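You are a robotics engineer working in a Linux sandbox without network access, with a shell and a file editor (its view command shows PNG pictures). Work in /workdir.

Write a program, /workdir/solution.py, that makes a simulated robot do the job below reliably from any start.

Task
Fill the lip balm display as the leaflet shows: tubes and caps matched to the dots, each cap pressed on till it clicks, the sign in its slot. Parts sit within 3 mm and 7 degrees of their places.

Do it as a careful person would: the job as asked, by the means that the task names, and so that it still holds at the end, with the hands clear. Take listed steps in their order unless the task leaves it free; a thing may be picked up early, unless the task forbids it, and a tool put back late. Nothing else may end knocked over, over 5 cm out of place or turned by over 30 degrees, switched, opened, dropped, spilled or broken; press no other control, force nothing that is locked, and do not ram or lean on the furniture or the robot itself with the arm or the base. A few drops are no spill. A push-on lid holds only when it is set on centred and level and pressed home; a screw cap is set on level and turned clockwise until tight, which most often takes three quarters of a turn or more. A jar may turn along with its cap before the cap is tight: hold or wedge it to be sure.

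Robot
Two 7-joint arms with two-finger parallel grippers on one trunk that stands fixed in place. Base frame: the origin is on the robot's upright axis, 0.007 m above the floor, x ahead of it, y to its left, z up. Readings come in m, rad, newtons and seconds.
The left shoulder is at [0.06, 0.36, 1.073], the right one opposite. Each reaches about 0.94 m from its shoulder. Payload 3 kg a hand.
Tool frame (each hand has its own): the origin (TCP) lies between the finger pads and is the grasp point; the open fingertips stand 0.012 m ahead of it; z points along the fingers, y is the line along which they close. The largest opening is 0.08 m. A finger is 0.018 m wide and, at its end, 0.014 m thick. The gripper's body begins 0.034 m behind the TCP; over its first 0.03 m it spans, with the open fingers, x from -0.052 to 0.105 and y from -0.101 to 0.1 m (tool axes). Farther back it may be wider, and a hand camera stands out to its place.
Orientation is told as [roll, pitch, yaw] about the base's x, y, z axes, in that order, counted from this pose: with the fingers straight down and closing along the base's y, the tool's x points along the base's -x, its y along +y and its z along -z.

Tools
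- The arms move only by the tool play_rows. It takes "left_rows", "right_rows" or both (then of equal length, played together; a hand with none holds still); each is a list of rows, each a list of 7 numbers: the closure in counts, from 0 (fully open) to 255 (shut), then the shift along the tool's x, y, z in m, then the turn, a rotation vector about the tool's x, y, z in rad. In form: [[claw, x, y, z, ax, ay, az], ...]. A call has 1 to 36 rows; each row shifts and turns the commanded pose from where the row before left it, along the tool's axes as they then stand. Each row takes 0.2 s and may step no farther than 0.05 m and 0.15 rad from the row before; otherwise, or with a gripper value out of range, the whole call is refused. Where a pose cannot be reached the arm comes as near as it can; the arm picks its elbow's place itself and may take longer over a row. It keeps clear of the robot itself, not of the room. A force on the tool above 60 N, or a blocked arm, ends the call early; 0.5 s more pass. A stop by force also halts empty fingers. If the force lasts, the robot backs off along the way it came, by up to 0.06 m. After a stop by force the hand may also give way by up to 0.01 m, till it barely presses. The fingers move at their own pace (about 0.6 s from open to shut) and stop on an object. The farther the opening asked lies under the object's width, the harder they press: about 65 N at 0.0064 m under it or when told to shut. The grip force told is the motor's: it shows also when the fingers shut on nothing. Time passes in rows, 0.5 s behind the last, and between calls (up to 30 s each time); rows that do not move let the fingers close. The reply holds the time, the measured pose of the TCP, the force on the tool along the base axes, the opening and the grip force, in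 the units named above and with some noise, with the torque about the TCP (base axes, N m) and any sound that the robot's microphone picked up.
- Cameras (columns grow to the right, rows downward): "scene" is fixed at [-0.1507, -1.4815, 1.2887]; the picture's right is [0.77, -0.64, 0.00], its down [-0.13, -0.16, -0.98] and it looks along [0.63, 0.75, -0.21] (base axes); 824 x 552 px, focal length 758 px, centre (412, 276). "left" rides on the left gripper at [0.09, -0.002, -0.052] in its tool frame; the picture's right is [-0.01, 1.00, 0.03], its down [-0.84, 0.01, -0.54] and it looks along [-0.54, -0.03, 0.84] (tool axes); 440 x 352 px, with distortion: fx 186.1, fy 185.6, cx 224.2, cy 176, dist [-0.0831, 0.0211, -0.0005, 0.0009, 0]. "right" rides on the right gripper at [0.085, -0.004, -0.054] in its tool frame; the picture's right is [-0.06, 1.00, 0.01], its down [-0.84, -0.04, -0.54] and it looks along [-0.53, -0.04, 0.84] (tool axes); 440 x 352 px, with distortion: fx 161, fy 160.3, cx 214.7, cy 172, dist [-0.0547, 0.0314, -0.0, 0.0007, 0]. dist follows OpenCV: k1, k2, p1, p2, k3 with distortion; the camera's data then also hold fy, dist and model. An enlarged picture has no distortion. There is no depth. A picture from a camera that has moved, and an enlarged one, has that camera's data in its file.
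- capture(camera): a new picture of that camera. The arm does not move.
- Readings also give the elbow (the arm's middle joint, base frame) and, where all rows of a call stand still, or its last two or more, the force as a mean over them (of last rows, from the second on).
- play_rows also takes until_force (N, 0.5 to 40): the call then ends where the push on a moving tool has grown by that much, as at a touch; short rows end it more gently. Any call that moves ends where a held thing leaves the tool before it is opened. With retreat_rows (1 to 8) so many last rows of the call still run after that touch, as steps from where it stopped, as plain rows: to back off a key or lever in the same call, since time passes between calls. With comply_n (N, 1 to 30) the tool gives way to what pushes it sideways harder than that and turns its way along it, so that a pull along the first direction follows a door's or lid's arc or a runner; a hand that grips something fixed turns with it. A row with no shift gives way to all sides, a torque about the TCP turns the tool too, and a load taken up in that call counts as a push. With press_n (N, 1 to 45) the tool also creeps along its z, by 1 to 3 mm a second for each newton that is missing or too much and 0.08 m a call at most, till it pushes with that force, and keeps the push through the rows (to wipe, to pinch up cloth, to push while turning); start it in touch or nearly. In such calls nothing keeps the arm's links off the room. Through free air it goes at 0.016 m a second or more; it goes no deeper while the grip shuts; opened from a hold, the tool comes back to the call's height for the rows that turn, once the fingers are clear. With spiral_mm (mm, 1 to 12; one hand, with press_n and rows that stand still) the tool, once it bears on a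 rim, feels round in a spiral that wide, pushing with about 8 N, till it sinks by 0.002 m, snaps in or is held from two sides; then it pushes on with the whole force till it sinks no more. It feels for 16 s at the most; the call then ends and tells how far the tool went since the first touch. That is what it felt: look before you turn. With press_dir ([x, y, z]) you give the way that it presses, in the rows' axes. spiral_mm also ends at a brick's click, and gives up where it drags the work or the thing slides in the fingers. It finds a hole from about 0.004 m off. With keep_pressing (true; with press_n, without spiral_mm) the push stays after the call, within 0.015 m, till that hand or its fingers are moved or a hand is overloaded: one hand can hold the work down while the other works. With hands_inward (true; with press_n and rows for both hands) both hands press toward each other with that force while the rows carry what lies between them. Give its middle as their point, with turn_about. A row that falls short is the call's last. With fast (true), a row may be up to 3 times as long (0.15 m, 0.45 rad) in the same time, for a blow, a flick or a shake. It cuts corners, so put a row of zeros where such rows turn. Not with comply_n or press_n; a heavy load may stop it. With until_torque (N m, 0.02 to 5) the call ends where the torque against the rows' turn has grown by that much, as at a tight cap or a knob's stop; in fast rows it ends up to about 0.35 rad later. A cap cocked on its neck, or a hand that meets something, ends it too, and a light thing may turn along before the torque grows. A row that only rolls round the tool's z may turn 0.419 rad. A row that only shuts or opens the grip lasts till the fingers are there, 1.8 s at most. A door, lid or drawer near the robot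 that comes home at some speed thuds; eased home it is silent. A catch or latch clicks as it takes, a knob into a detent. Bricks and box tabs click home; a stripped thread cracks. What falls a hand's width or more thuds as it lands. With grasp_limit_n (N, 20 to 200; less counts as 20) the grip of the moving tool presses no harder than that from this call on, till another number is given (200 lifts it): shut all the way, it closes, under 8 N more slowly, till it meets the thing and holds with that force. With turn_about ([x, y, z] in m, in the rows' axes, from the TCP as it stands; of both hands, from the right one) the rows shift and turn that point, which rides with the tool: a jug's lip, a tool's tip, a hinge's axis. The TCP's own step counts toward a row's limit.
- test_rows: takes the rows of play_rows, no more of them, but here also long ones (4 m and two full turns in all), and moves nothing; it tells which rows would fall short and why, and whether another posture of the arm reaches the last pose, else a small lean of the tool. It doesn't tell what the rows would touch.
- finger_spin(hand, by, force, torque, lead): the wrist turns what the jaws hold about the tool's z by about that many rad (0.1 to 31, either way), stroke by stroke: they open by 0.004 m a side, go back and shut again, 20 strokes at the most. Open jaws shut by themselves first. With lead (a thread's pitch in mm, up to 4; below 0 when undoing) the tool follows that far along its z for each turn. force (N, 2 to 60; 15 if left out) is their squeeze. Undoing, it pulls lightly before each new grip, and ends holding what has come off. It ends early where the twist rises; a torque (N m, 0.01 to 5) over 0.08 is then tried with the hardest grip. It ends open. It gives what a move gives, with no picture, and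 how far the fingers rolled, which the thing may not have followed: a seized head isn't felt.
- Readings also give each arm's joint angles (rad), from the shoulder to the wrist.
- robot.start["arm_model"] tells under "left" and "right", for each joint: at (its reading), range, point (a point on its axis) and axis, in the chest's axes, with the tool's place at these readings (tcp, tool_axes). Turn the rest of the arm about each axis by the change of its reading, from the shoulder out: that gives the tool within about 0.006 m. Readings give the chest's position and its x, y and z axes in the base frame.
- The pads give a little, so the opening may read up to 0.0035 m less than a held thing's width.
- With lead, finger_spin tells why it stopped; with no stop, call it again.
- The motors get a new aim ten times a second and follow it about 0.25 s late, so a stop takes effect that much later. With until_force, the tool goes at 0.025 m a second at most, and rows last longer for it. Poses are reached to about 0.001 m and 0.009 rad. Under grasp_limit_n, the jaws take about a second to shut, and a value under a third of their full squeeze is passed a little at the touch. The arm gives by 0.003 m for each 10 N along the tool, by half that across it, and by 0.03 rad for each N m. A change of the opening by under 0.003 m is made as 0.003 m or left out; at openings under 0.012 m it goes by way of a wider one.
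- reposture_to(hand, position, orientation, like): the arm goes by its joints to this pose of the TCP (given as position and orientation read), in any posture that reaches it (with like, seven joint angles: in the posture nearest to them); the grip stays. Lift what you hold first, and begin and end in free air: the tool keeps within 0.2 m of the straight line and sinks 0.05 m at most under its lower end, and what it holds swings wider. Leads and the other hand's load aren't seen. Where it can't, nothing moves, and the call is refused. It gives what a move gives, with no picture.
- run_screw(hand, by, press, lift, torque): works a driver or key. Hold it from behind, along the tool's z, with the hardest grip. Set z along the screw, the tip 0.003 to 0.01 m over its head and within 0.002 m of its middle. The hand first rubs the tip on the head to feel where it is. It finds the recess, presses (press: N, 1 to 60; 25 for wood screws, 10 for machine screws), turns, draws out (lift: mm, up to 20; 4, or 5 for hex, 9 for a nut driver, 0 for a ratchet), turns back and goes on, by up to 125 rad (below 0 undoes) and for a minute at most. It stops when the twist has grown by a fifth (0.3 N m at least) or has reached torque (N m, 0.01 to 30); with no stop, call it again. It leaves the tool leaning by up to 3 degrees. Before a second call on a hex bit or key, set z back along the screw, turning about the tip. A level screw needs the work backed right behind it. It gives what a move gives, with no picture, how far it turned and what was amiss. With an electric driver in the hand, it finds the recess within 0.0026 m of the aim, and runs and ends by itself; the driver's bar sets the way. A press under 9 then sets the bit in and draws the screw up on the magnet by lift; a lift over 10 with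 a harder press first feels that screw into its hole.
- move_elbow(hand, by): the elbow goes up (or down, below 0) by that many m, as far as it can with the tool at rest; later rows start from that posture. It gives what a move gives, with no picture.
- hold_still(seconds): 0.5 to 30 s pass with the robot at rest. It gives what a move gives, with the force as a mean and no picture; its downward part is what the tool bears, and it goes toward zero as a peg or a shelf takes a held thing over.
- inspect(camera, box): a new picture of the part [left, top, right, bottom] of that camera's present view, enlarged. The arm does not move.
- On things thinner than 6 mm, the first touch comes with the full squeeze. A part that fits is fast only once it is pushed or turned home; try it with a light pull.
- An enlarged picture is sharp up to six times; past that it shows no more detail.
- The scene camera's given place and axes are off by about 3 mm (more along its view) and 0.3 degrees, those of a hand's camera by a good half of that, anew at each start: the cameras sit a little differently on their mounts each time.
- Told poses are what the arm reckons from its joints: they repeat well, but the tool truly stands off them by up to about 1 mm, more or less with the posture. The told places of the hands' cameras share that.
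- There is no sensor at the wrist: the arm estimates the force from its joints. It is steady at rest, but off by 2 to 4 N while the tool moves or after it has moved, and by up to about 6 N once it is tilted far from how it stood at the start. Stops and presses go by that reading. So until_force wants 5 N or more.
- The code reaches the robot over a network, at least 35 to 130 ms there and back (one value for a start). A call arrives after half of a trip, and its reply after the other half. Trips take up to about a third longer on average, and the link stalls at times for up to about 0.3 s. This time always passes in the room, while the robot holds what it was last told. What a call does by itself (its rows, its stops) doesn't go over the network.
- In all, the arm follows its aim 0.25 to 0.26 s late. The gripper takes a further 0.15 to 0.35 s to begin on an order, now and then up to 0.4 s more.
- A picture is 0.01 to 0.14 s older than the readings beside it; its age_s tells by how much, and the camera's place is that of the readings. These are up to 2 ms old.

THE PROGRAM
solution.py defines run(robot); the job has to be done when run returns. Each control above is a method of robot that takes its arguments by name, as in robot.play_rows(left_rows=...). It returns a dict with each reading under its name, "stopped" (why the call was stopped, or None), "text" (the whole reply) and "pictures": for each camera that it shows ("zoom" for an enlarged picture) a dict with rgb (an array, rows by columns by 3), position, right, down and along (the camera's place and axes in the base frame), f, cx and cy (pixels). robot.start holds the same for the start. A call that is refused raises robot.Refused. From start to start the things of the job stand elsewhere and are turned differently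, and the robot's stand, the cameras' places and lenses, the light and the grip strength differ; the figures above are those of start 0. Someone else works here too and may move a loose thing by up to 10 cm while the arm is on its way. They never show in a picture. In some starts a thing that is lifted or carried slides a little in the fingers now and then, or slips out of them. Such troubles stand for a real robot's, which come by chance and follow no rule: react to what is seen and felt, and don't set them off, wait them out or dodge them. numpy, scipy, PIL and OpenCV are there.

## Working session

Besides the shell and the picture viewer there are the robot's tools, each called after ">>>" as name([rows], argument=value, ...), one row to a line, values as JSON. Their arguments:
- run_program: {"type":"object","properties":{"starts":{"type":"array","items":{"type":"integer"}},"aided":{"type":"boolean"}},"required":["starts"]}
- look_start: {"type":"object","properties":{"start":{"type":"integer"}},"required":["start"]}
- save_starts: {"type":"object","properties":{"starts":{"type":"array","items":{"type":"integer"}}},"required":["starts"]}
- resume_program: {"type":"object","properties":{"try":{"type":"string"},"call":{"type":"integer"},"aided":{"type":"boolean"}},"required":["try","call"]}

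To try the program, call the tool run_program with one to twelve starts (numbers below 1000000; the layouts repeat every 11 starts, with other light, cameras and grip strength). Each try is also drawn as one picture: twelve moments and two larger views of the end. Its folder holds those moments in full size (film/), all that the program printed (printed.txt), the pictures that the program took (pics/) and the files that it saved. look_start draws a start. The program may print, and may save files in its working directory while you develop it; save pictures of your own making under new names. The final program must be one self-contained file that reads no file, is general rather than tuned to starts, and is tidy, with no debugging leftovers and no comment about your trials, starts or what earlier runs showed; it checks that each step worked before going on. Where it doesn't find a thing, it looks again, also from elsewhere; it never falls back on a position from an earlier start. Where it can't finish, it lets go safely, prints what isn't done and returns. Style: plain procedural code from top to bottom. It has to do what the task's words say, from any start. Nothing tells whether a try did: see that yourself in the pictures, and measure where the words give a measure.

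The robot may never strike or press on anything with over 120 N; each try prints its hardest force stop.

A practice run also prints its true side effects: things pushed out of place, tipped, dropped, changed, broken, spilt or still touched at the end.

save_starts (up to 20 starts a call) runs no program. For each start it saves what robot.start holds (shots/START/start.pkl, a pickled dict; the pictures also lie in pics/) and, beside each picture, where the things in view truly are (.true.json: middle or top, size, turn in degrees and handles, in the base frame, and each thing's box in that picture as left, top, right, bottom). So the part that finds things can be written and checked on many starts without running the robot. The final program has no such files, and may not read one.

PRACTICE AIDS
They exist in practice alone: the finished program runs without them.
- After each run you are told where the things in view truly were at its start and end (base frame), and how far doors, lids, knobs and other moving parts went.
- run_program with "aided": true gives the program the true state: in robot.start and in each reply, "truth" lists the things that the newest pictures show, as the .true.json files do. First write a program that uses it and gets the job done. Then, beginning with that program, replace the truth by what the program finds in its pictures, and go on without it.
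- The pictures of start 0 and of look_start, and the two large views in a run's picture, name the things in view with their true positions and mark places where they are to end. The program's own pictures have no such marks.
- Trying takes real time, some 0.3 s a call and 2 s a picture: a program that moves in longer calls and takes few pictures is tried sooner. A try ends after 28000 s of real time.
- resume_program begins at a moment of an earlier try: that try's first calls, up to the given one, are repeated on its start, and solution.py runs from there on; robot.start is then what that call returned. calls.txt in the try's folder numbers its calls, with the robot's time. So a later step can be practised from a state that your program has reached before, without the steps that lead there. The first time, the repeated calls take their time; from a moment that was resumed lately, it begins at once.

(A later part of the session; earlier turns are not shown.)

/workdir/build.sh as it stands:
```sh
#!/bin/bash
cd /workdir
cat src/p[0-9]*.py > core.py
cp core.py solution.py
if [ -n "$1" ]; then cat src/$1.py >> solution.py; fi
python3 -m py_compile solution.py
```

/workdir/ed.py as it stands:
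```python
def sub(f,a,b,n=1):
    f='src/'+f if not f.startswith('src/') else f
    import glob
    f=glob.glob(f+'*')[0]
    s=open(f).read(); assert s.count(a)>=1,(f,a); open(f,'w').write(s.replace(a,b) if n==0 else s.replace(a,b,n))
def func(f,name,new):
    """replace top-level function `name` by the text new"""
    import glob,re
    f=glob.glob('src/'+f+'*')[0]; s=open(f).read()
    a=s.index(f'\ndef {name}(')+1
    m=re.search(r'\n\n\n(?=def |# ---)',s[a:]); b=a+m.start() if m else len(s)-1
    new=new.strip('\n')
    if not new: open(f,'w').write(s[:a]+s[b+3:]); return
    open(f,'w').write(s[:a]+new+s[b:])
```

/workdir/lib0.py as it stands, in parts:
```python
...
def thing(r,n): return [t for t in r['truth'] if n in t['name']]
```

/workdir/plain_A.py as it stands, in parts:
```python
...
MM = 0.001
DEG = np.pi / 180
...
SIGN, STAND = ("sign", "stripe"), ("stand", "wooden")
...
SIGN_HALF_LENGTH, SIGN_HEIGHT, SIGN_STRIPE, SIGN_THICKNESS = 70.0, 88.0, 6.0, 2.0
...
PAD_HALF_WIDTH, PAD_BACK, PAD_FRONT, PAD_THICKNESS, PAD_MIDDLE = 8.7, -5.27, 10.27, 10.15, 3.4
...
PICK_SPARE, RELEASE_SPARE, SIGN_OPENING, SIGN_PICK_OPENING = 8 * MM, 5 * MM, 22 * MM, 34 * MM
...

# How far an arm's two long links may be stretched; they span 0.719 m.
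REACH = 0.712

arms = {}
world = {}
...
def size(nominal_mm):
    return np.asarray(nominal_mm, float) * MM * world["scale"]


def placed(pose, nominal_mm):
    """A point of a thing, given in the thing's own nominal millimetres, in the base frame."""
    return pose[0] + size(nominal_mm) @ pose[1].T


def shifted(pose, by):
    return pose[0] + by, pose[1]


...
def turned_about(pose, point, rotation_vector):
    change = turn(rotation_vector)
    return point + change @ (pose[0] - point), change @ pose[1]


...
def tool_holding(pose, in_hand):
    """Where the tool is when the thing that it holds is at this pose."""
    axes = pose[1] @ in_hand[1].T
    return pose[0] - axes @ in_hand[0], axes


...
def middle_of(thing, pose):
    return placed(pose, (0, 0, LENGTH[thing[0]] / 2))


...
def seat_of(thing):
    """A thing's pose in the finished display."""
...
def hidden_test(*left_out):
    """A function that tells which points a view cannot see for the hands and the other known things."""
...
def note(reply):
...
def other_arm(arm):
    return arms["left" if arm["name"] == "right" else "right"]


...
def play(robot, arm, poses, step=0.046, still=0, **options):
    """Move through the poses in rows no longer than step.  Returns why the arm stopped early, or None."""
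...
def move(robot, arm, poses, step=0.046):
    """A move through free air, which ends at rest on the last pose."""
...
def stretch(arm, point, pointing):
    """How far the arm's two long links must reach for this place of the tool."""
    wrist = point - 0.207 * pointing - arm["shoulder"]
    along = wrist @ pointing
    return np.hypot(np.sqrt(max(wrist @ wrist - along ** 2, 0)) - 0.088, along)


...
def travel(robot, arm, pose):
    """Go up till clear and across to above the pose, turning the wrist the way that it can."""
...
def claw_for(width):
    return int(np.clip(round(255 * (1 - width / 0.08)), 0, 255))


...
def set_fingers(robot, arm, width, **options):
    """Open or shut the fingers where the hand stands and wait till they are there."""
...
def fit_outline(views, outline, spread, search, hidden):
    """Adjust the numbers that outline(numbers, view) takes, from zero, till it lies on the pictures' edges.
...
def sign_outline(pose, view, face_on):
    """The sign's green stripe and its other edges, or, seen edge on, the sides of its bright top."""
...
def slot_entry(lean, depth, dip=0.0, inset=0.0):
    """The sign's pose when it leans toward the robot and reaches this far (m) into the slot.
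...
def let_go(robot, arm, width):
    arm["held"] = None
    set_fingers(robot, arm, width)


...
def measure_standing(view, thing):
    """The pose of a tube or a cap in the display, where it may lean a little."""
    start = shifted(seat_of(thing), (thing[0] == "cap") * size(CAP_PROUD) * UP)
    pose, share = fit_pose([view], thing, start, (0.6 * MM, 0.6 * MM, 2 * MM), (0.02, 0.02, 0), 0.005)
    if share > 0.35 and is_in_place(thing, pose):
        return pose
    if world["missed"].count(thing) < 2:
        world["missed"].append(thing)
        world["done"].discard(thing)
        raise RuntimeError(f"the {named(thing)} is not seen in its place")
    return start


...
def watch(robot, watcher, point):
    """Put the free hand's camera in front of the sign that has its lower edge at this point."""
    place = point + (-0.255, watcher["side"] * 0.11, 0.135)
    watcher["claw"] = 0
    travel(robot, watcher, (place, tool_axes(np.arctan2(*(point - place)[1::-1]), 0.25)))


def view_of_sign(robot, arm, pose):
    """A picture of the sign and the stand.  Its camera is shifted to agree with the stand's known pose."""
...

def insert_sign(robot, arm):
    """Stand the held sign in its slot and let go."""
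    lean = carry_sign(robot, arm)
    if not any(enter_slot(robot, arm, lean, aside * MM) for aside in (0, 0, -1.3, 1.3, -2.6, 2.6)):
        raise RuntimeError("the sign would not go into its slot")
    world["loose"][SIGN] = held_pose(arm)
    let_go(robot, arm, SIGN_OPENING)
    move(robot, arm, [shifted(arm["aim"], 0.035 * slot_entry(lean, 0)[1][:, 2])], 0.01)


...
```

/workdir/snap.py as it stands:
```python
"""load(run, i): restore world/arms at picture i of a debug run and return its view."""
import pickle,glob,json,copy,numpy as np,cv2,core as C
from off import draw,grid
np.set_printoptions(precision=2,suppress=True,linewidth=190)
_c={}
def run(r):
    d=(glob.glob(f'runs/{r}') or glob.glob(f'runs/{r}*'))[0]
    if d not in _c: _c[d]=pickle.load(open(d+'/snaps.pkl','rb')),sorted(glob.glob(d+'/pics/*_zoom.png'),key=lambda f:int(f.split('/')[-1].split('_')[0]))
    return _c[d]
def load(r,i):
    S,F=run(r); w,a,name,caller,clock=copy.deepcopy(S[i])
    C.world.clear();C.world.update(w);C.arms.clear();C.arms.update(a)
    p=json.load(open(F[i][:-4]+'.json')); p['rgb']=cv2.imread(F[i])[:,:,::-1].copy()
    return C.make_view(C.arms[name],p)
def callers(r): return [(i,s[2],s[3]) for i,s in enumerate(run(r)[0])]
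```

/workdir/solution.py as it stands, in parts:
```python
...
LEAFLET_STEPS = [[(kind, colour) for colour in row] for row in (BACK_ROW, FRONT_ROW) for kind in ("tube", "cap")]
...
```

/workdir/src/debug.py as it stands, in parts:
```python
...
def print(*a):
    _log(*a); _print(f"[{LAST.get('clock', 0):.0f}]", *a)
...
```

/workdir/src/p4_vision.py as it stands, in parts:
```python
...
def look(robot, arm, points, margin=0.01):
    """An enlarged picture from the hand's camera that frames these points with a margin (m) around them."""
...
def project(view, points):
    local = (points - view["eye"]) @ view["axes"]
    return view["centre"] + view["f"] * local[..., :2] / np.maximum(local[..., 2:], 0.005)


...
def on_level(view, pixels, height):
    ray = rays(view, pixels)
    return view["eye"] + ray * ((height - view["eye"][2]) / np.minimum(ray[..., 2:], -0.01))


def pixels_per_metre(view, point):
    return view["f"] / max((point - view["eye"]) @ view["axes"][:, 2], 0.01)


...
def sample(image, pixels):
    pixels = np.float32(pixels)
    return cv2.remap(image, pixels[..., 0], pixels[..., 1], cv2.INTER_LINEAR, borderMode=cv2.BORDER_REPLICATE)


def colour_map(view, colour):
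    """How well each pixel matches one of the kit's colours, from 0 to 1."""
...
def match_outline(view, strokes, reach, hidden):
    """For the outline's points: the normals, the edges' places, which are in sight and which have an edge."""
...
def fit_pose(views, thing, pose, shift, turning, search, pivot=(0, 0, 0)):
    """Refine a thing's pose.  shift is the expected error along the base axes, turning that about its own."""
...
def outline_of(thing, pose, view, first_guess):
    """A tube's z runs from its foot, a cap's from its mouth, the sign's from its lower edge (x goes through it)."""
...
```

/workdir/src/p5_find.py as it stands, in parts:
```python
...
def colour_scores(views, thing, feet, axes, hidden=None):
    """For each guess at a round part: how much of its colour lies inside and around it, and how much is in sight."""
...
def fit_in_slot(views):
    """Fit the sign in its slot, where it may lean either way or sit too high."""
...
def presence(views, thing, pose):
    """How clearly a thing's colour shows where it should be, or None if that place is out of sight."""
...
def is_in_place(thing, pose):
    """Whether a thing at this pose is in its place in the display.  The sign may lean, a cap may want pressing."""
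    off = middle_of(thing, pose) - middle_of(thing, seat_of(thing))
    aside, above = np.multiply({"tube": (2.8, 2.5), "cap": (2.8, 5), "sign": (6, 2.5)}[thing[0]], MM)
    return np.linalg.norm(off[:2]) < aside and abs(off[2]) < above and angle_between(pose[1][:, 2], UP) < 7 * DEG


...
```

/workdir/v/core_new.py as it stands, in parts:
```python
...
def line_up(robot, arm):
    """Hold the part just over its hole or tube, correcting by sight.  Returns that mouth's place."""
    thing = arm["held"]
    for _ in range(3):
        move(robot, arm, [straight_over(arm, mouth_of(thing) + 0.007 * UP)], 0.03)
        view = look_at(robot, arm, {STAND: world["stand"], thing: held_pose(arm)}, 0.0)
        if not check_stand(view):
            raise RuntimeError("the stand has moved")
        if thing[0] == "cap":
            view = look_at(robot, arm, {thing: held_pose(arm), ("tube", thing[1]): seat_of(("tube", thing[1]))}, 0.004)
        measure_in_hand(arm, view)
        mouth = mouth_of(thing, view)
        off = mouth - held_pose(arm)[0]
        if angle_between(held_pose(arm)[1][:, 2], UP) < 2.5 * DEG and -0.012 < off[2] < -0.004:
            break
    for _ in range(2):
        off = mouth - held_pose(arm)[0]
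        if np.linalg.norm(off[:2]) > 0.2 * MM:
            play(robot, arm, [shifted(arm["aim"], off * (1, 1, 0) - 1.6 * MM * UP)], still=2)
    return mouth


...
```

```bash
cd /workdir && cat mkresume.py; tail -3 runs/047_start68/calls.txt; tail -22 runs/047_start68/log.txt | cut -c1-220; for d in runs/02[78]_* runs/031_* runs/047_*; do echo "$d $(grep enter_slot $d/log.txt | cut -d' ' -f4- | tr '\n' ';') $(grep insert_sign $d/log.txt | cut -d' ' -f4- | tr '\n' ';')"; done
```

```text
"""mkresume.py run snap body.py : solution = core + debug + state of snapshot + body (defines go(robot))"""
import sys,pickle,base64,glob,subprocess
subprocess.run(['./build.sh','debug'])
S=pickle.load(open(f'runs/{sys.argv[1]}/snaps.pkl','rb'))[int(sys.argv[2])]
open('solution.py','a').write(f'''
import base64
_STATE = pickle.loads(base64.b64decode({base64.b64encode(pickle.dumps(S[:2]))!r}))
'''+open(sys.argv[3]).read()+'''
def _run(robot):
    world.update(_STATE[0]); arms.update(_STATE[1]); world['views'] = []
    go(robot)
''')
397 579.2 s inspect
398 582.7 s play_rows
399 587.0 s play_rows
[528] plan_press #93 ('cap', 'pink') cost=0.0 right p=[ 749.14 -111.55  842.53] spin=60 tilt=0 stretch=0.645
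[532] confirm_seated #94 ('cap', 'pink') [ 0.01 -0.31  2.45] [-0.11 -0.13]
[537]    press 13 [ 1.8  0.5 10.5] [ 750.4 -111.3  843.2]
[539]    REPLY ['heard: snap']
[539]    press 21 [ 0.6 -2.  21. ] [ 751.3 -110.8  841.8]
[541] press_cap #94 ('cap', 'pink') ok
[541] plan_sign #94 cost=7.4 right p=[ 863.85 -366.18  823.6 ] spin=86 tilt=16 stretch=0.677 [-36.49   0.    82.45] slot=(np.float64(2.2789946879421166), 0.05235987755982989)
[555] pick_sign #96 [(0.0025, array([ 2.9, -1.5, -0.1]))]
[566] measure_sign_in_hand #98 in_hand=[-37.81  -0.    80.54] ang=-9.2 err=[-0.49  0.61  0.62] true tilt=3 mine=3.2
[566] corner_depths #98 [-31.47 -33.56] at [-1.81  0.23 32.51] F=[ 2.1 -1.1  0.5]
[568] measure_sign_in_hand #100 in_hand=[-36.69  -0.    80.46] ang=-9.1 err=[ 0.46 -0.53  0.72] true tilt=5 mine=4.9
[568] corner_depths #100 [ -8.33 -17.45] at [-0.92  1.84 12.89] F=[ 4.1 -0.6 -1.1]
[568] measure_near_end #100 in_hand=[-36.69   0.52  80.46] ang=-9.1
[571] measure_sign_in_hand #101 in_hand=[-36.76   0.52  80.67] ang=-9.2 err=[-0.65 -0.54  0.6 ] true tilt=5 mine=4.9
[571] corner_depths #101 [ 4.76 -4.29] at [ 0.03  2.77 -0.23] F=[ 0.8 -1.9 -0.6]
[574] measure_sign_in_hand #102 in_hand=[-36.71   0.52  80.65] ang=-9.2 err=[ 0.27 -0.68  0.01] true tilt=3 mine=3.0
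[574] corner_depths #102 [17.96 17.88] at [  0.91   0.74 -17.92] F=[ 2.1 -2.5  5.3]
[574] enter_slot #102 True lean=3 aside=0.0
[579] insert_sign #102 [ 0.91  0.74 -0.04] F=[ 3.4 -2.  -0.4]
[579] confirm_sign #103 done
[587] The display is filled.
[587] real 636 cpu 18 pictures 104
runs/027_start24 True lean=3 aside=0.0; [1.02 1.29 0.15] F=[ 0.1 -0.1 -1.6];
runs/027_start27 True lean=0 aside=0.0; [ 0.31 -0.19  0.58] F=[-0.8  0.1 -0.2];
runs/027_start31 True lean=0 aside=0.0; [ 0.22  0.23 -0.21] F=[ 0.1 -0.7  1. ];
runs/027_start32 True lean=3 aside=0.0; [0.57 0.45 0.07] F=[ 0.7  0.5 -1.8];
runs/027_start33 True lean=0 aside=0.0; [ 0.11  0.67 -0.06] F=[-0.2 -0.5 -1.7];
runs/027_start34 True lean=0 aside=0.0; [-0.02  0.19  0.13] F=[-0.4  0.4 -0.3];
runs/027_start35  
runs/027_start36 False lean=3 aside=0.0;True lean=3 aside=0.0; [ 0.25  0.76 -0.14] F=[ 0.5 -4.9  0.4];
runs/028_start37 True lean=3 aside=0.0; [1.43 0.11 0.28] F=[-0.9  0.8 -0.2];
runs/028_start38 True lean=0 aside=0.0; [ 0.03 -0.19  0.06] F=[1.  0.  0.1];
runs/028_start39 True lean=0 aside=0.0; [ 0.27  0.17 -0.34] F=[-0.6 -0.2 -1.6];
runs/028_start40 True lean=0 aside=0.0; [ 0.19 -0.02 -0.43] F=[-2.5  2.2 -1.2];
runs/028_start41 True lean=0 aside=0.0; [-0.18  0.85 -0.23] F=[-2.2 -0.8  0.4];
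runs/028_start42 True lean=0 aside=0.0; [-0.35 -0.4   0.24] F=[-1.  -1.7 -1.3];
runs/028_start43 True lean=3 aside=0.0; [ 0.44 -0.01  0.46] F=[-0.4  0.8  0.2];
runs/028_start44 True lean=0 aside=0.0; [-0.   -0.04 -0.31] F=[-0.1 -0.3  0.1];
runs/028_start45 True lean=0 aside=0.0; [ 0.64  0.44 -0.09] F=[ 1.3 -2.5 -0.8];
runs/028_start46 True lean=3 aside=0.0; [ 0.91 -0.55  0.58] F=[-0.2  0.4 -0.9];
runs/031_start48 True lean=3 aside=0.0; [ 1.06  0.13 -0.38] F=[ 1.3 -0.7  2.7];
runs/031_start49 True lean=0 aside=0.0; [ 0.37 -0.19 -0.24] F=[ 3.4  0.7 -0.7];
runs/031_start50 True lean=0 aside=0.0; [-0.24  0.74 -0.44] F=[-1.1 -1.3 -0.8];
runs/031_start55 True lean=0 aside=0.0; [-0.14  0.04 -0.22] F=[ 2.7  1.2 -1.5];
runs/047_start59 True lean=3 aside=0.0; [ 0.93 -0.26  0.19] F=[-2.8  0.3  1.1];
runs/047_start61 True lean=0 aside=0.0; [ 0.17 -0.67  0.47] F=[ 1.4  1.2 -2. ];
runs/047_start65 True lean=3 aside=0.0; [0.75 0.34 0.06] F=[1.3 0.4 0.6];
runs/047_start68 True lean=3 aside=0.0; [ 0.91  0.74 -0.04] F=[ 3.4 -2.  -0.4];
```

```bash
cd /workdir && cat > b_play.py <<'EOF'
def go(robot):
    note(robot.start)
    for a in arms.values(): a['aim'] = a['at']
    arm, w = arms['right'], arms['left']
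    in_hand = arm['in_hand']
    seat = seat_of(SIGN)
    def snap(tag):
        v = view_of_sign(robot, w, seat)
        pose, share = fit_in_slot([v])
        for y in (-70, 70): look(robot, w, placed(seat, [(0, y, 88)]), 0.02)
        T = LAST['truth']; T = T['things'] if isinstance(T, dict) else T
        print(tag, len(SNAPS) - 3, f'{share:.2f}', (middle_of(SIGN, pose) - middle_of(SIGN, seat)) @ seat[1] * 1e3, np.degrees(pose[1][:, 2] @ seat[1]), [(t['centre'], t['tilt']) for t in T if 'sign' in t['name'] or 'stand' in t['name']], arm['width'])
    arm['claw'] = claw_for(0.022)
    tool = tool_holding(slot_entry(3 * DEG, size(18)), in_hand)
    travel(robot, arm, tool)
    watch(robot, w, seat[0])
    snap('first')
    move(robot, arm, [tool], 0.01)
    x, y = seat[1][:, 0], seat[1][:, 1]
    mid = shifted(tool, 0.0028 * x)
    for rep in range(2):
        play(robot, arm, [shifted(mid, 0.013 * x), mid], 0.002, still=4); snap('back')
        play(robot, arm, [shifted(mid, -0.013 * x), mid], 0.002, still=4); snap('front')
    for way in (1, -1, 1, -1):
        play(robot, arm, [tool], 0.002, still=2)
        set_fingers(robot, arm, 0.0, grasp_limit_n=22)
        play(robot, arm, [shifted(tool, way * 0.004 * y)], 0.001, still=2)
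        set_fingers(robot, arm, 0.022)
        snap(f'side{way}')
EOF
python3 mkresume.py 047_start68 103 b_play.py
```

```text
(no output)
```

>>> resume_program(try="047_start68", call=399, aided=true)

```text
start 68: the program ran to its end; ended at 653 s after 55 calls; force stops 0; side effects: none; picture: runs/048_start68/film.png
truly, at the start (base frame, m): lip balm display stand middle [0.781, -0.065, 0.779], turned -86.0 degrees; open lip balm tube middle [0.83, 0.206, 0.781], turned 36.0 degrees; open lip balm tube middle [0.777, 0.201, 0.781], turned 22.0 degrees; open lip balm tube middle [0.752, 0.128, 0.781], turned -92.0 degrees; open lip balm tube middle [0.762, 0.245, 0.781], turned 90.0 degrees; open lip balm tube middle [0.836, 0.166, 0.781], turned -56.0 degrees; open lip balm tube middle [0.872, 0.232, 0.781], turned 47.0 degrees; open lip balm tube middle [0.841, 0.095, 0.781], turned 68.0 degrees; header sign middle [0.871, -0.317, 0.793], turned 85.0 degrees; lip balm cap middle [0.804, -0.244, 0.759], turned -143.0 degrees; lip balm cap middle [0.784, -0.379, 0.759], turned 60.0 degrees; lip balm cap middle [0.734, -0.29, 0.759], turned 77.0 degrees; lip balm cap middle [0.79, -0.289, 0.759], turned 2.0 degrees; lip balm cap middle [0.762, -0.337, 0.759], turned 62.0 degrees; lip balm cap middle [0.76, -0.252, 0.759], turned 116.0 degrees; lip balm cap middle [0.814, -0.33, 0.759], turned -159.0 degrees
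truly, at the end (base frame, m): lip balm display stand middle [0.781, -0.065, 0.779], turned -86.0 degrees; open lip balm tube middle [0.787, 0.0, 0.808], turned -24.0 degrees; open lip balm tube middle [0.79, -0.044, 0.808], turned 32.0 degrees; open lip balm tube middle [0.793, -0.087, 0.808], turned -92.0 degrees; open lip balm tube middle [0.795, -0.13, 0.808], turned 40.0 degrees; open lip balm tube middle [0.745, -0.024, 0.793], turned -16.0 degrees; open lip balm tube middle [0.748, -0.067, 0.793], turned 37.0 degrees; open lip balm tube middle [0.751, -0.111, 0.793], turned 148.0 degrees; header sign middle [0.827, -0.064, 0.834], turned 94.0 degrees; lip balm cap middle [0.787, 0.0, 0.836], turned -103.0 degrees; lip balm cap middle [0.79, -0.044, 0.836], turned 130.0 degrees; lip balm cap middle [0.793, -0.087, 0.836], turned 136.0 degrees; lip balm cap middle [0.795, -0.13, 0.836], turned 74.0 degrees; lip balm cap middle [0.745, -0.024, 0.821], turned 32.0 degrees; lip balm cap middle [0.748, -0.067, 0.821], turned 109.0 degrees; lip balm cap middle [0.751, -0.111, 0.821], turned -139.0 degrees
[596] first 0 0.98 [-2.34  0.63 -0.2 ] [-3.92 -0.04 57.16] [([0.781, -0.065, 0.779], 0), ([0.826, -0.062, 0.834], 4)] 0.0225
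[603] back 3 0.97 [1.8  0.86 0.1 ] [ 2.89  0.01 57.22] [([0.781, -0.065, 0.779], 0), ([0.831, -0.062, 0.834], 3)] 0.0225
[607] front 6 0.95 [-2.54  0.83 -0.05] [-4.27 -0.02 57.14] [([0.781, -0.065, 0.779], 0), ([0.826, -0.062, 0.834], 4)] 0.0225
[612] back 9 0.93 [1.93 1.16 0.28] [ 3.05 -0.03 57.21] [([0.781, -0.065, 0.779], 0), ([0.831, -0.062, 0.834], 4)] 0.0225
[616] front 12 0.95 [-1.77  0.28 -0.53] [-2.95 -0.03 57.22] [([0.781, -0.065, 0.779], 0), ([0.826, -0.062, 0.834], 4)] 0.0225
[625] side1 15 0.97 [-1.19  0.82 -0.88] [-2.05 -0.02 57.26] [([0.781, -0.065, 0.779], 0), ([0.826, -0.062, 0.834], 4)] 0.0225
[634] side-1 18 0.98 [-1.67 -0.97 -0.67] [-2.65  0.01 57.23] [([0.781, -0.065, 0.779], 0), ([0.826, -0.063, 0.834], 4)] 0.0225
[643] side1 21 0.97 [-1.29  0.8  -0.81] [-2.2   0.02 57.25] [([0.781, -0.065, 0.779], 0), ([0.826, -0.062, 0.834], 4)] 0.0225
[653] side-1 24 0.98 [-1.76 -0.99 -0.62] [-2.8   0.   57.23] [([0.781, -0.065, 0.779], 0), ([0.827, -0.064, 0.834], 4)] 0.0225
```

```bash
cd /workdir && cp plain_A.py solution.py && cat > t_amp.py <<'EOF'
from snap import *
r='048_start68'
ims=[]
for i in range(0,27,3):
    out=[]
    vs=[load(r,i+j) for j in (0,1,2)]
    seat=C.seat_of(C.SIGN)
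    for v in vs:
        best=None
        for x0 in (-5,0,5):
            def outline(n,view):
                p=C.shifted(seat,(x0*1e-3+n[0])*seat[1][:,0]+n[1]*seat[1][:,1])
                s=C.sign_outline(p,view,True)
                return [s[1],s[3],s[5]]
            n,share,cnt=C.fit_outline([v],outline,(0.01,0.004),0.003,C.hidden_test(C.SIGN))
            if best is None or cnt>best[0]: best=(cnt,n*1e3+(x0,0))
        out.append(best)
    print(i,out)
    if i in (0,3): ims+= [v['raw'][:,:,::-1].astype(np.uint8) for v in vs]
cv2.imwrite('v/amp.png',np.vstack([np.hstack([cv2.resize(x,(440,352)) for x in ims[k:k+3]]) for k in (0,3)]))
EOF
python3 t_amp.py
```

```text
0 [(29, array([-9.13,  3.61])), (21, array([-9.16,  5.81])), (20, array([-8.96,  3.5 ]))]
3 [(27, array([0.82, 3.31])), (12, array([ 0.58, -0.  ])), (21, array([0.86, 3.49]))]
6 [(26, array([-9.35,  3.83])), (12, array([-9.34, -0.  ])), (20, array([-9.21,  3.6 ]))]
9 [(28, array([1.62, 3.51])), (12, array([1.51, 0.  ])), (21, array([1.8 , 3.55]))]
12 [(26, array([-9.38,  3.75])), (12, array([-9.43,  0.  ])), (20, array([-9.22,  3.66]))]
15 [(26, array([-9.25,  4.24])), (12, array([-9.41,  0.  ])), (20, array([-9.21,  4.17]))]
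18 [(27, array([-9.3 ,  2.43])), (12, array([-9.36,  0.  ])), (20, array([-9.17,  2.13]))]
21 [(27, array([-9.21,  4.39])), (12, array([-9.34, -0.  ])), (20, array([-9.14,  4.19]))]
24 [(27, array([-9.15,  2.45])), (12, array([-9.34, -0.  ])), (20, array([-9.08,  2.15]))]
```

View /workdir/v/amp.png

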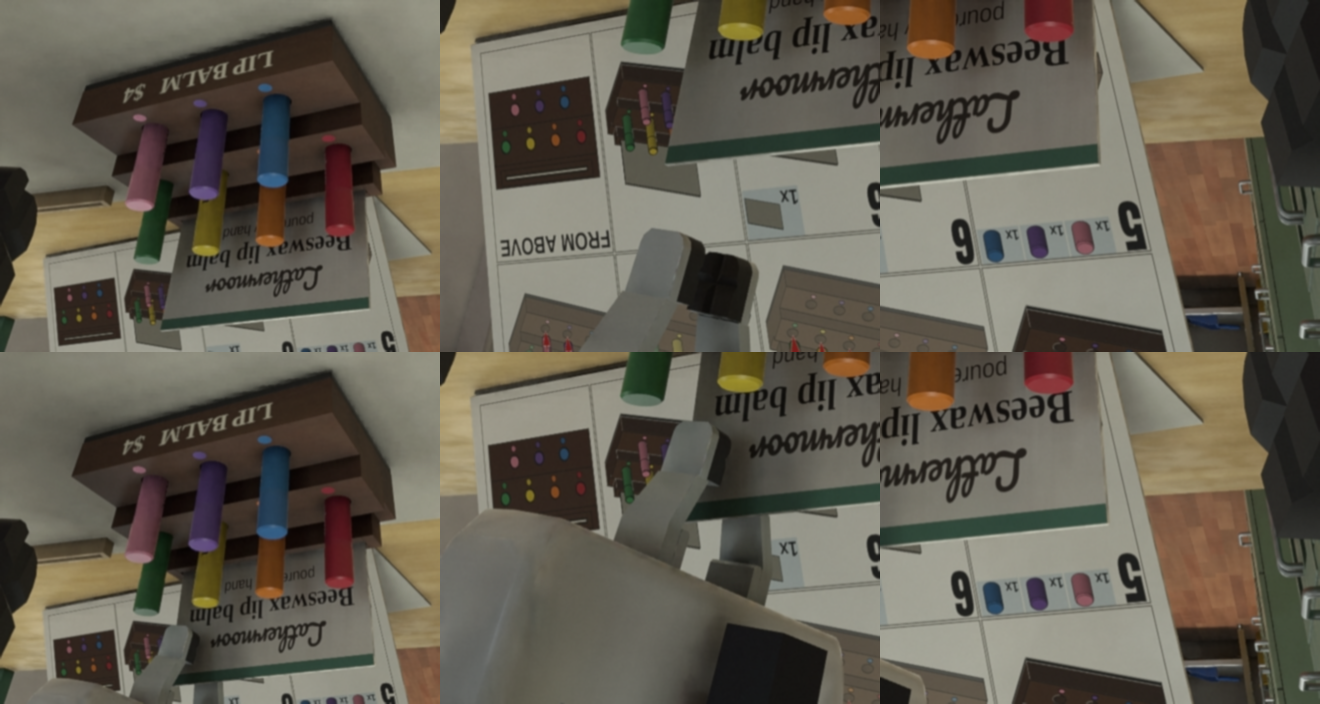

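```bash
cd /workdir && cat > t_lean.py <<'EOF'
from snap import *
import os
for f in sorted(glob.glob('runs/0[2-4]*/truths.pkl')):
    r=f.split('/')[1]
    try: cs=callers(r)
    except Exception: continue
    TT=pickle.load(open(f,'rb'))
    if len(run(r)[1])!=len(cs): continue
    for i,n,c in cs:
        if not ('confirm_sign' in c or 'snap>view_of' in c) or not TT[i]: continue
        v=load(r,i)
        T=TT[i]; T=T['things'] if isinstance(T,dict) else T
        sg=[t for t in T if 'sign' in t['name']][0]
        seen, share = C.fit_pose([v], C.STAND, C.world["stand"], 0.003, (0, 0, 0.01), 0.004)
        v["eye"] = v["eye"] + C.seat_of(C.SIGN)[0] - C.placed(seen, (C.SLOT_X, 0, C.SLOT_TOP - C.SLOT_DEPTH))
        seat=C.seat_of(C.SIGN)
        pose,sh=C.fit_in_slot([v])
        if pose is None: print(r,i,'none'); continue
        l1=np.degrees(pose[1][:,2]@seat[1][:,0])
        dz=(pose[0]-seat[0])[2]*1e3
        fits=[C.fit_pose([v],C.SIGN,C.turned_about(seat,C.placed(seat,(0,0,9)),a*C.DEG*seat[1][:,1]),(0,0.002,0),(0.01,0.05,0.005),0.005,(0,0,9)) for a in (0,-4,4)]
        p2,s2=max(fits,key=lambda e:e[1])
        print(r,i,'true',sg['tilt'],f'free {l1:.1f} dz={dz:.1f} ({sh:.2f})  fixed {np.degrees(p2[1][:,2]@seat[1][:,0]):.1f} ({s2:.2f})')
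EOF
python3 t_lean.py 2>&1 | tail -70
```

```text
(no output)
```

```bash
cd /workdir && python3 -c "
from snap import *
print(callers('047_start68')[-8:])"; sed -i "s/if not ('confirm_sign' in c or 'snap>view_of' in c) or not TT\[i\]: continue/if not ('view_of_sign' in c and (i==len(cs)-1 or r.startswith('048'))) or not TT[i]: continue/" t_lean.py; python3 t_lean.py 2>&1 | tail -70
```

```text
[(96, 'right', 'approach>look_at'), (97, 'right', 'carry_sign>look_at'), (98, 'left', 'view_of_sign>look_at'), (99, 'right', 'enter_slot>look_at'), (100, 'left', 'view_of_sign>look_at'), (101, 'left', 'view_of_sign>look_at'), (102, 'left', 'view_of_sign>look_at'), (103, 'left', 'view_of_sign>look_at')]
022_start22 102 none
022_start23 102 none
022_start24 130 none
022_start25 109 true 4 free -3.4 dz=-0.5 (0.99)  fixed -4.4 (0.98)
022_start26 118 none
022_start29 115 true 4 free -2.8 dz=-0.8 (0.97)  fixed -4.7 (0.87)
022_start30 105 true 0 free 1.7 dz=-0.8 (0.93)  fixed -0.9 (0.91)
022_start31 128 none
025_start21 23 none
025_start25 25 true 4 free -3.3 dz=-0.5 (0.96)  fixed -4.4 (0.95)
025_start28 26 true 4 free -3.9 dz=-0.3 (0.83)  fixed -4.6 (0.82)
025_start30 24 true 0 free 0.4 dz=-0.3 (0.99)  fixed -0.5 (0.93)
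026_start25 25 true 4 free -3.2 dz=-0.5 (0.96)  fixed -4.2 (0.95)
026_start29 25 true 4 free -3.8 dz=-0.3 (1.00)  fixed -4.5 (0.98)
027_start24 144 none
027_start27 104 none
027_start31 100 none
027_start32 100 none
027_start33 101 none
027_start34 100 none
028_start37 114 true 4 free -5.3 dz=0.4 (0.97)  fixed -4.4 (0.96)
028_start38 103 true 0 free 0.5 dz=-0.4 (1.00)  fixed -0.5 (1.00)
028_start39 133 true 0 free -0.7 dz=-0.2 (0.99)  fixed -1.1 (0.99)
028_start40 100 true 0 free -0.3 dz=-0.3 (1.00)  fixed -1.1 (0.90)
028_start41 146 true 2 free -1.3 dz=-0.7 (0.99)  fixed -3.2 (0.91)
028_start42 99 true 0 free -0.4 dz=-0.2 (1.00)  fixed -0.9 (1.00)
028_start43 127 true 4 free -4.1 dz=-0.1 (0.95)  fixed -4.4 (0.94)
028_start44 99 true 0 free 0.0 dz=-0.5 (1.00)  fixed -1.3 (0.96)
028_start45 145 true 0 free -0.0 dz=-0.1 (1.00)  fixed -0.3 (1.00)
028_start46 143 true 4 free -3.9 dz=0.1 (0.96)  fixed -3.8 (0.96)
031_start48 209 true 4 free -3.5 dz=-0.5 (0.99)  fixed -4.3 (0.98)
031_start49 117 true 0 free 1.0 dz=-0.6 (0.99)  fixed -0.7 (1.00)
031_start50 131 true 2 free -2.2 dz=-0.2 (0.95)  fixed -2.8 (0.94)
031_start55 99 true 0 free 0.4 dz=-0.4 (1.00)  fixed -0.6 (1.00)
038_start49 58 true 4 free -2.7 dz=-0.8 (1.00)  fixed -4.4 (1.00)
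041_start55 234 true 0 free 0.3 dz=-0.4 (0.99)  fixed -0.7 (0.99)
042_start35 122 true 4 free -4.0 dz=-0.2 (0.96)  fixed -4.4 (0.96)
045_start28 118 true 4 free -3.2 dz=-0.5 (0.99)  fixed -4.3 (1.00)
047_start59 105 true 4 free -4.6 dz=0.1 (0.97)  fixed -4.4 (0.96)
047_start61 144 true 0 free -0.3 dz=-0.3 (0.96)  fixed -1.1 (0.96)
047_start65 99 true 3 free -3.0 dz=-0.1 (0.98)  fixed -3.2 (0.98)
047_start68 103 true 4 free -3.8 dz=-0.1 (0.98)  fixed -4.0 (0.98)
048_start68 0 true 4 free -3.9 dz=-0.1 (0.98)  fixed -4.2 (0.98)
048_start68 3 true 3 free 2.9 dz=0.2 (0.97)  fixed 3.2 (0.99)
048_start68 6 true 4 free -4.3 dz=0.1 (0.95)  fixed -4.1 (0.95)
048_start68 9 true 4 free 3.1 dz=0.3 (0.93)  fixed 3.9 (0.97)
048_start68 12 true 4 free -3.0 dz=-0.5 (0.95)  fixed -4.1 (0.95)
048_start68 15 true 4 free -2.1 dz=-0.8 (0.97)  fixed -4.1 (0.95)
048_start68 18 true 4 free -2.7 dz=-0.6 (0.98)  fixed -4.1 (0.98)
048_start68 21 true 4 free -2.2 dz=-0.8 (0.97)  fixed -4.1 (0.94)
048_start68 24 true 4 free -2.8 dz=-0.6 (0.98)  fixed -4.1 (0.98)
```

```bash
cd /workdir && cat off.py; cat > t_ms2.py <<'EOF'
from snap import *
ims=[]
for r,i,col in [('047_start61',39,'orange'),('047_start61',58,'yellow'),('047_start65',39,'red'),('047_start65',57,'green')]:
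    v=load(r,i); th=('cap',col)
    start=C.shifted(C.seat_of(th),C.size(C.CAP_PROUD)*C.UP)
    pose,share=C.fit_pose([v],th,start,(0.6e-3,0.6e-3,2e-3),(0.02,0.02,0),0.005)
    st=C.outline_of(th,pose,v,pose)
    n,e,s,f=C.match_outline(v,st,6,C.hidden_test(th,('tube',col)))
    px=C.project(v,np.concatenate([x[0] for x in st]))
    im=np.clip(v['rgb'][:,:,::-1]*1.5,0,255).astype(np.uint8).copy()
    for p,q,a,b in zip(px,e,s,f):
        cv2.circle(im,tuple(np.int32(p)),2,(255,255,255) if a else (255,0,0),-1)
        if b: cv2.circle(im,tuple(np.int32(q)),2,(0,255,0),-1)
    cm=cv2.cvtColor((C.colour_map(v,col)*255).astype(np.uint8),cv2.COLOR_GRAY2BGR)
    print(r,i,im.shape,s.sum(),f.sum(),C.sample(v['hsv'],C.project(v,C.middle_of(th,pose))[None,None]),v['arm']['white'],C.pixels_per_metre(v,pose[0]))
    ims.append(np.vstack([cv2.resize(im,(480,384)),cv2.resize(cm,(480,384))]))
cv2.imwrite('v/ms.png',np.hstack(ims))
EOF
python3 t_ms2.py
```

```text
import pickle,numpy as np,cv2,core as C
from geo import truth,STARTS,hcat
np.set_printoptions(precision=2,suppress=True,linewidth=170)
def getview(h,f):
    r=pickle.load(open(f,'rb')); rd=dict(r['readings']); rd['text']=''
    C.note(rd)
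    return C.make_view(C.arms[h],r['pictures']['zoom'])
def setup(s):
    d=f'runs/006_start{s}/'; g=truth(s)
    C.world.update(mat=0.75,scale=0.96,stand=None,loose={},done=set(),clicks=0,far=0)
    for h,side in (('left',1),('right',-1)):
        m=pickle.load(open(d+f'pad_{h}.pkl','rb'))['mount']; l,_,rr=np.linalg.svd(m['R'])
        C.arms[h]=dict(name=h,side=side,shoulder=np.array([0.06,0.36*side,1.073]),held=None,camera_axes=l@rr,camera_place=m['t'],camera_shift=np.zeros(3),white=np.ones(3),width=0.08)
    for h,arm in C.arms.items():
        v=getview(h,d+f'pad_{h}.pkl');T=v['tool']
        n,share,cnt=C.fit_outline([v],lambda n,view:C.pad_outline((T[0]+v['axes']@n,T[1]),arm['width']),[0.001,0.001,0.003],0.006,lambda v,p:np.zeros(len(p),bool))
        arm['camera_shift']=-arm['camera_axes']@n
        C.balance_white(getview(h,d+f'wide_{h}.pkl'))
    return d,g
def draw(view,things,z=2,crop=False):
    im=np.clip(255*(view['rgb']/255)**0.75,0,255).astype(np.uint8)[:,:,::-1]
    im=cv2.resize(im,None,fx=z,fy=z,interpolation=cv2.INTER_CUBIC)
    for thing,pose in things.items():
        strokes=C.outline_of(thing,pose,view,pose)
        n,e,vis,found=C.match_outline(view,strokes,3,C.hidden_test(thing,('tube',thing[1])))
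        px=C.project(view,np.concatenate([s[0] for s in strokes]))
        for p,q,v,f in zip(px,e,vis,found):
            if not np.all(np.abs(p)<5000): continue
            ok=f and np.linalg.norm(p-q)<1.3
            cv2.circle(im,tuple(np.round(((p+0.5)*z-0.5)*4).astype(int).tolist()),4,(0,255,0) if ok else (0,0,255) if v else (255,128,0),-1,cv2.LINE_AA,2)
    if crop:
        lo=np.maximum((px.min(0)-12)*z,0).astype(int);hi=((px.max(0)+12)*z).astype(int); im=im[lo[1]:hi[1],lo[0]:hi[0]]
    return im[::-1,::-1].copy()
def grid(ims,cols):
    rows=[hcat(ims[i:i+cols]) for i in range(0,len(ims),cols)];W=max(r.shape[1] for r in rows)
    return np.vstack([np.pad(r,((0,3),(0,W-r.shape[1]),(0,0))) for r in rows])
047_start61 39 (351, 440, 3) 38 20 [[[20.11  0.53 98.64]]] [1.1  0.99 0.9 ] 5084.54047735613
047_start61 58 (351, 440, 3) 38 20 [[[50.51  0.48 97.77]]] [1.1  0.99 0.9 ] 5140.074517977393
047_start65 39 (351, 440, 3) 38 22 [[[358.56   0.65  77.24]]] [1.07 1.02 0.91] 5018.687655453864
047_start65 57 (351, 440, 3) 38 29 [[[142.21   0.44  68.34]]] [1.04 1.01 0.95] 5006.954877289162
```

View /workdir/v/ms.png

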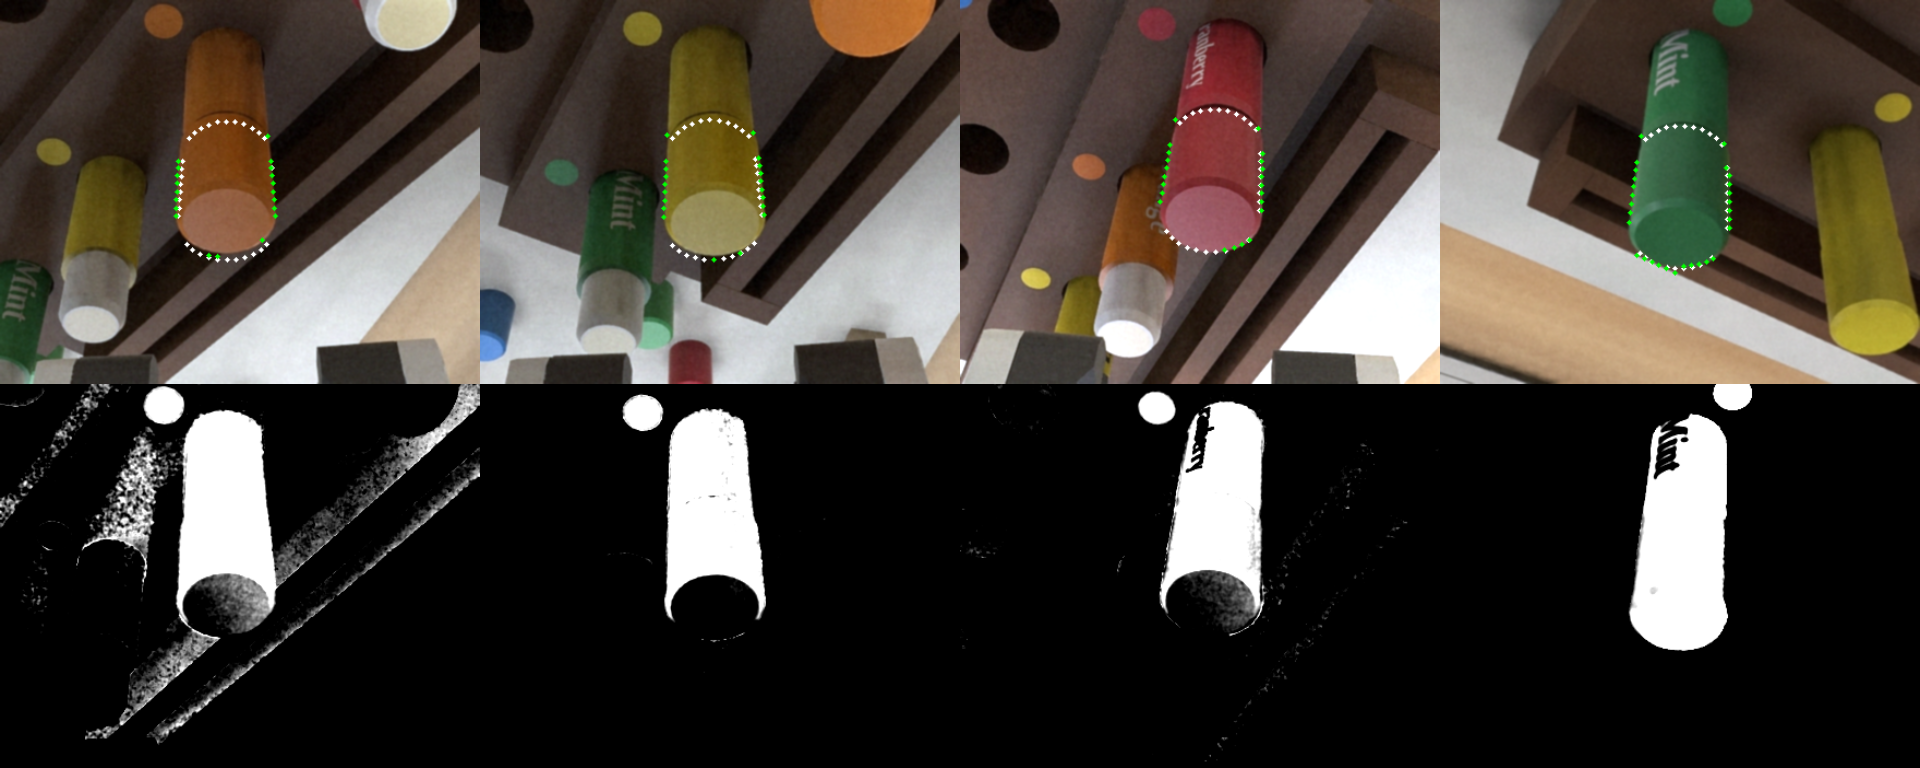

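```bash
cd /workdir && cat > t_ms3.py <<'EOF'
from snap import *
on,off=[],[]
for f in sorted(glob.glob('runs/028*/truths.pkl')+glob.glob('runs/031*/truths.pkl')+glob.glob('runs/047*/truths.pkl')):
    r=f.split('/')[1]
    for i,n,c in callers(r):
        if 'confirm_seated' not in c: continue
        v=load(r,i)
        for col in C.HOLES:
            th=('cap',col)
            if ('tube',col) not in C.world['done']: continue
            start=C.shifted(C.seat_of(th),C.size(C.CAP_PROUD)*C.UP)
            if np.linalg.norm((start[0]-C.arms[n]['at'][0])[:2])>0.02: continue
            pose,share=C.fit_pose([v],th,start,(0.6e-3,0.6e-3,2e-3),(0.02,0.02,0),0.005)
            a=C.presence([v],th,pose)
            b=C.colour_scores([v],th,pose[0][None],pose[1][None,:,2])[0][0]
            (on if th in C.world['done'] else off).append((share,-1 if a is None else a,b))
for x in (on,off):
    x=np.array(x); print(len(x)); print(np.percentile(x,[0,2,10,50,90,98,100],axis=0).T)
EOF
python3 t_ms3.py
```

```text
133
[[0.   0.   0.47 0.71 0.74 0.75 0.82]
 [0.51 0.52 0.7  0.87 0.87 0.87 0.87]
 [0.51 0.52 0.7  0.87 0.87 0.87 0.87]]
126
[[0.   0.   0.   0.   0.   0.   0.39]
 [0.   0.   0.   0.   0.06 0.12 0.12]
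 [0.   0.   0.   0.   0.06 0.12 0.12]]
```

```bash
cd /workdir && python3 - <<'EOF'
from ed import *
sub('p7',"""    if share > 0.35 and is_in_place(thing, pose):
        return pose
""","""    if thing[0] == "cap":
        # A cap's ends show poorly against its tube and under a sheen, so its colour tells whether it is there.
        share = presence([view], thing, pose) or 0
    if share > 0.35 and is_in_place(thing, pose):
        return pose
""")
sub('p8_s','''def insert_sign(robot, arm):''','''def straighten_sign(robot, arm):
    """If the sign leans in the slot's play, tip it upright with one of the open fingers that are around it."""
    seat, (point, axes) = seat_of(SIGN), arm["at"]
    view, backward, top = view_of_sign(robot, other_arm(arm), seat), seat[1][:, 0], (0, 0, SIGN_HEIGHT)
    pose, share = fit_in_slot([view])
    if share < 0.45 or not is_in_place(SIGN, pose):
        return
    overhang = (on_level(view, project(view, placed(pose, top)), placed(seat, top)[2]) - seat[0]) @ backward
    if abs(overhang) > 3 * MM:
        # The hand swings about its wrist, which takes no more reach.
        wrist, tips = point - WRIST * axes[:, 2], point + PAD_FRONT * MM * axes[:, 2]
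        shifts = (seat[0] - tips) @ backward - np.array([np.sign(overhang) * arm["width"] / 2, 0])
        swings = np.outer(shifts, np.cross(axes[:, 2], backward)) / np.linalg.norm(tips - wrist)
        play(robot, arm, [turned_about(arm["at"], wrist, swings[i]) for i in (0, 0, 0, 1)], 0.002, still=1)


def insert_sign(robot, arm):''')
sub('p8_s','''    let_go(robot, arm, SIGN_OPENING)
    move(robot, arm, [shifted(arm["aim"], 0.035 * slot_entry''','''    let_go(robot, arm, SIGN_OPENING)
    straighten_sign(robot, arm)
    move(robot, arm, [shifted(arm["aim"], 0.035 * slot_entry''')
sub('p3','point - 0.207 * pointing','point - WRIST * pointing')
sub('p1','''# How far an arm's two long links may be stretched; they span 0.719 m.
REACH = 0.712''','''# How far an arm's two long links may be stretched (they span 0.719 m), and how far the wrist lies behind the tool.
REACH, WRIST = 0.712, 0.207''')
EOF
grep -n "def play" -A12 core.py | head -20; cat src/fresh.txt; ls src
```

```text
328:def play(robot, arm, poses, step=0.046, still=0, **options):
329-    """Move through the poses in rows no longer than step.  Returns why the arm stopped early, or None."""
330-    rows, here = [], arm["aim"]
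331-    for pose in poses:
332-        shift, turning = pose[0] - here[0], Rotation.from_matrix(here[1].T @ pose[1]).as_rotvec()
333-        count = int(max(np.linalg.norm(shift) / step, np.linalg.norm(turning) / 0.14)) + 1
334-        for i in range(count):
335-            axes = here[1] @ turn(turning * i / count)
336-            rows.append([arm["claw"], *(shift @ axes / count).tolist(), *(turning / count).tolist()])
337-        here = pose
338-    rows += [[arm["claw"], 0, 0, 0, 0, 0, 0]] * still
339-    arm["aim"] = here
340-    for first in range(0, len(rows), 36):
# resume shim: start afresh from any moment (development only)
LEAFLET_STEPS[:] = [[SIGN]]
_start_arms = start_arms
def start_arms(robot):
    s = dict(robot.robot.start)
    _log(sorted(s))
    s.setdefault('arm_model', {n: {'point': [[0.06, y, 0.0]]} for n, y in (('left', 0.36), ('right', -0.36))})
    s.setdefault('chest position', [0, 0, 1.0729])
    s['pictures'] = {n: robot.capture(camera=n)['pictures'][n] for n in ('left', 'right')}
    robot.start = s
    _start_arms(robot)
    arms['left']['first_joints'] = np.array([0.323, 0.042, 0.096, 2.168, -0.005, 0.932, 0.421])
    arms['right']['first_joints'] = np.array([0.127, -0.379, 0.126, 2.562, 0.056, 0.958, 0.211])
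_measure_kit = measure_kit
def measure_kit(views):
    r = _measure_kit(views)
    if r:
        world['done'] |= {(k, c) for k in ('tube', 'cap') for c in HOLES}
        world['clicked'] |= {('cap', c) for c in HOLES}
    return r
debug.py
fresh.txt
limit.txt
p1_head.py
p2_world.py
p3_motion.py
p4_vision.py
p5_find.py
p6_plan.py
p7_parts.py
p8_sign.py
p8_tfallen.py
p9_job.py
signdrop.txt
```

```bash
cd /workdir && ./build.sh debug && cat >> solution.py <<'EOF'
LEAFLET_STEPS[:] = [[SIGN]]
def _tilt():
    T = LAST['truth']; T = T['things'] if isinstance(T, dict) else T
    return [t['tilt'] for t in T if 'sign' in t['name']]
_ss, _cs = straighten_sign, confirm_sign
def straighten_sign(robot, arm):
    a = arm['at'][0]; _ss(robot, arm); print('before', _tilt(), 'moved', (arm['at'][0] - a) * 1e3)
def confirm_sign(robot, w):
    _cs(robot, w); print('after', _tilt())
EOF
```

```text
(no output)
```

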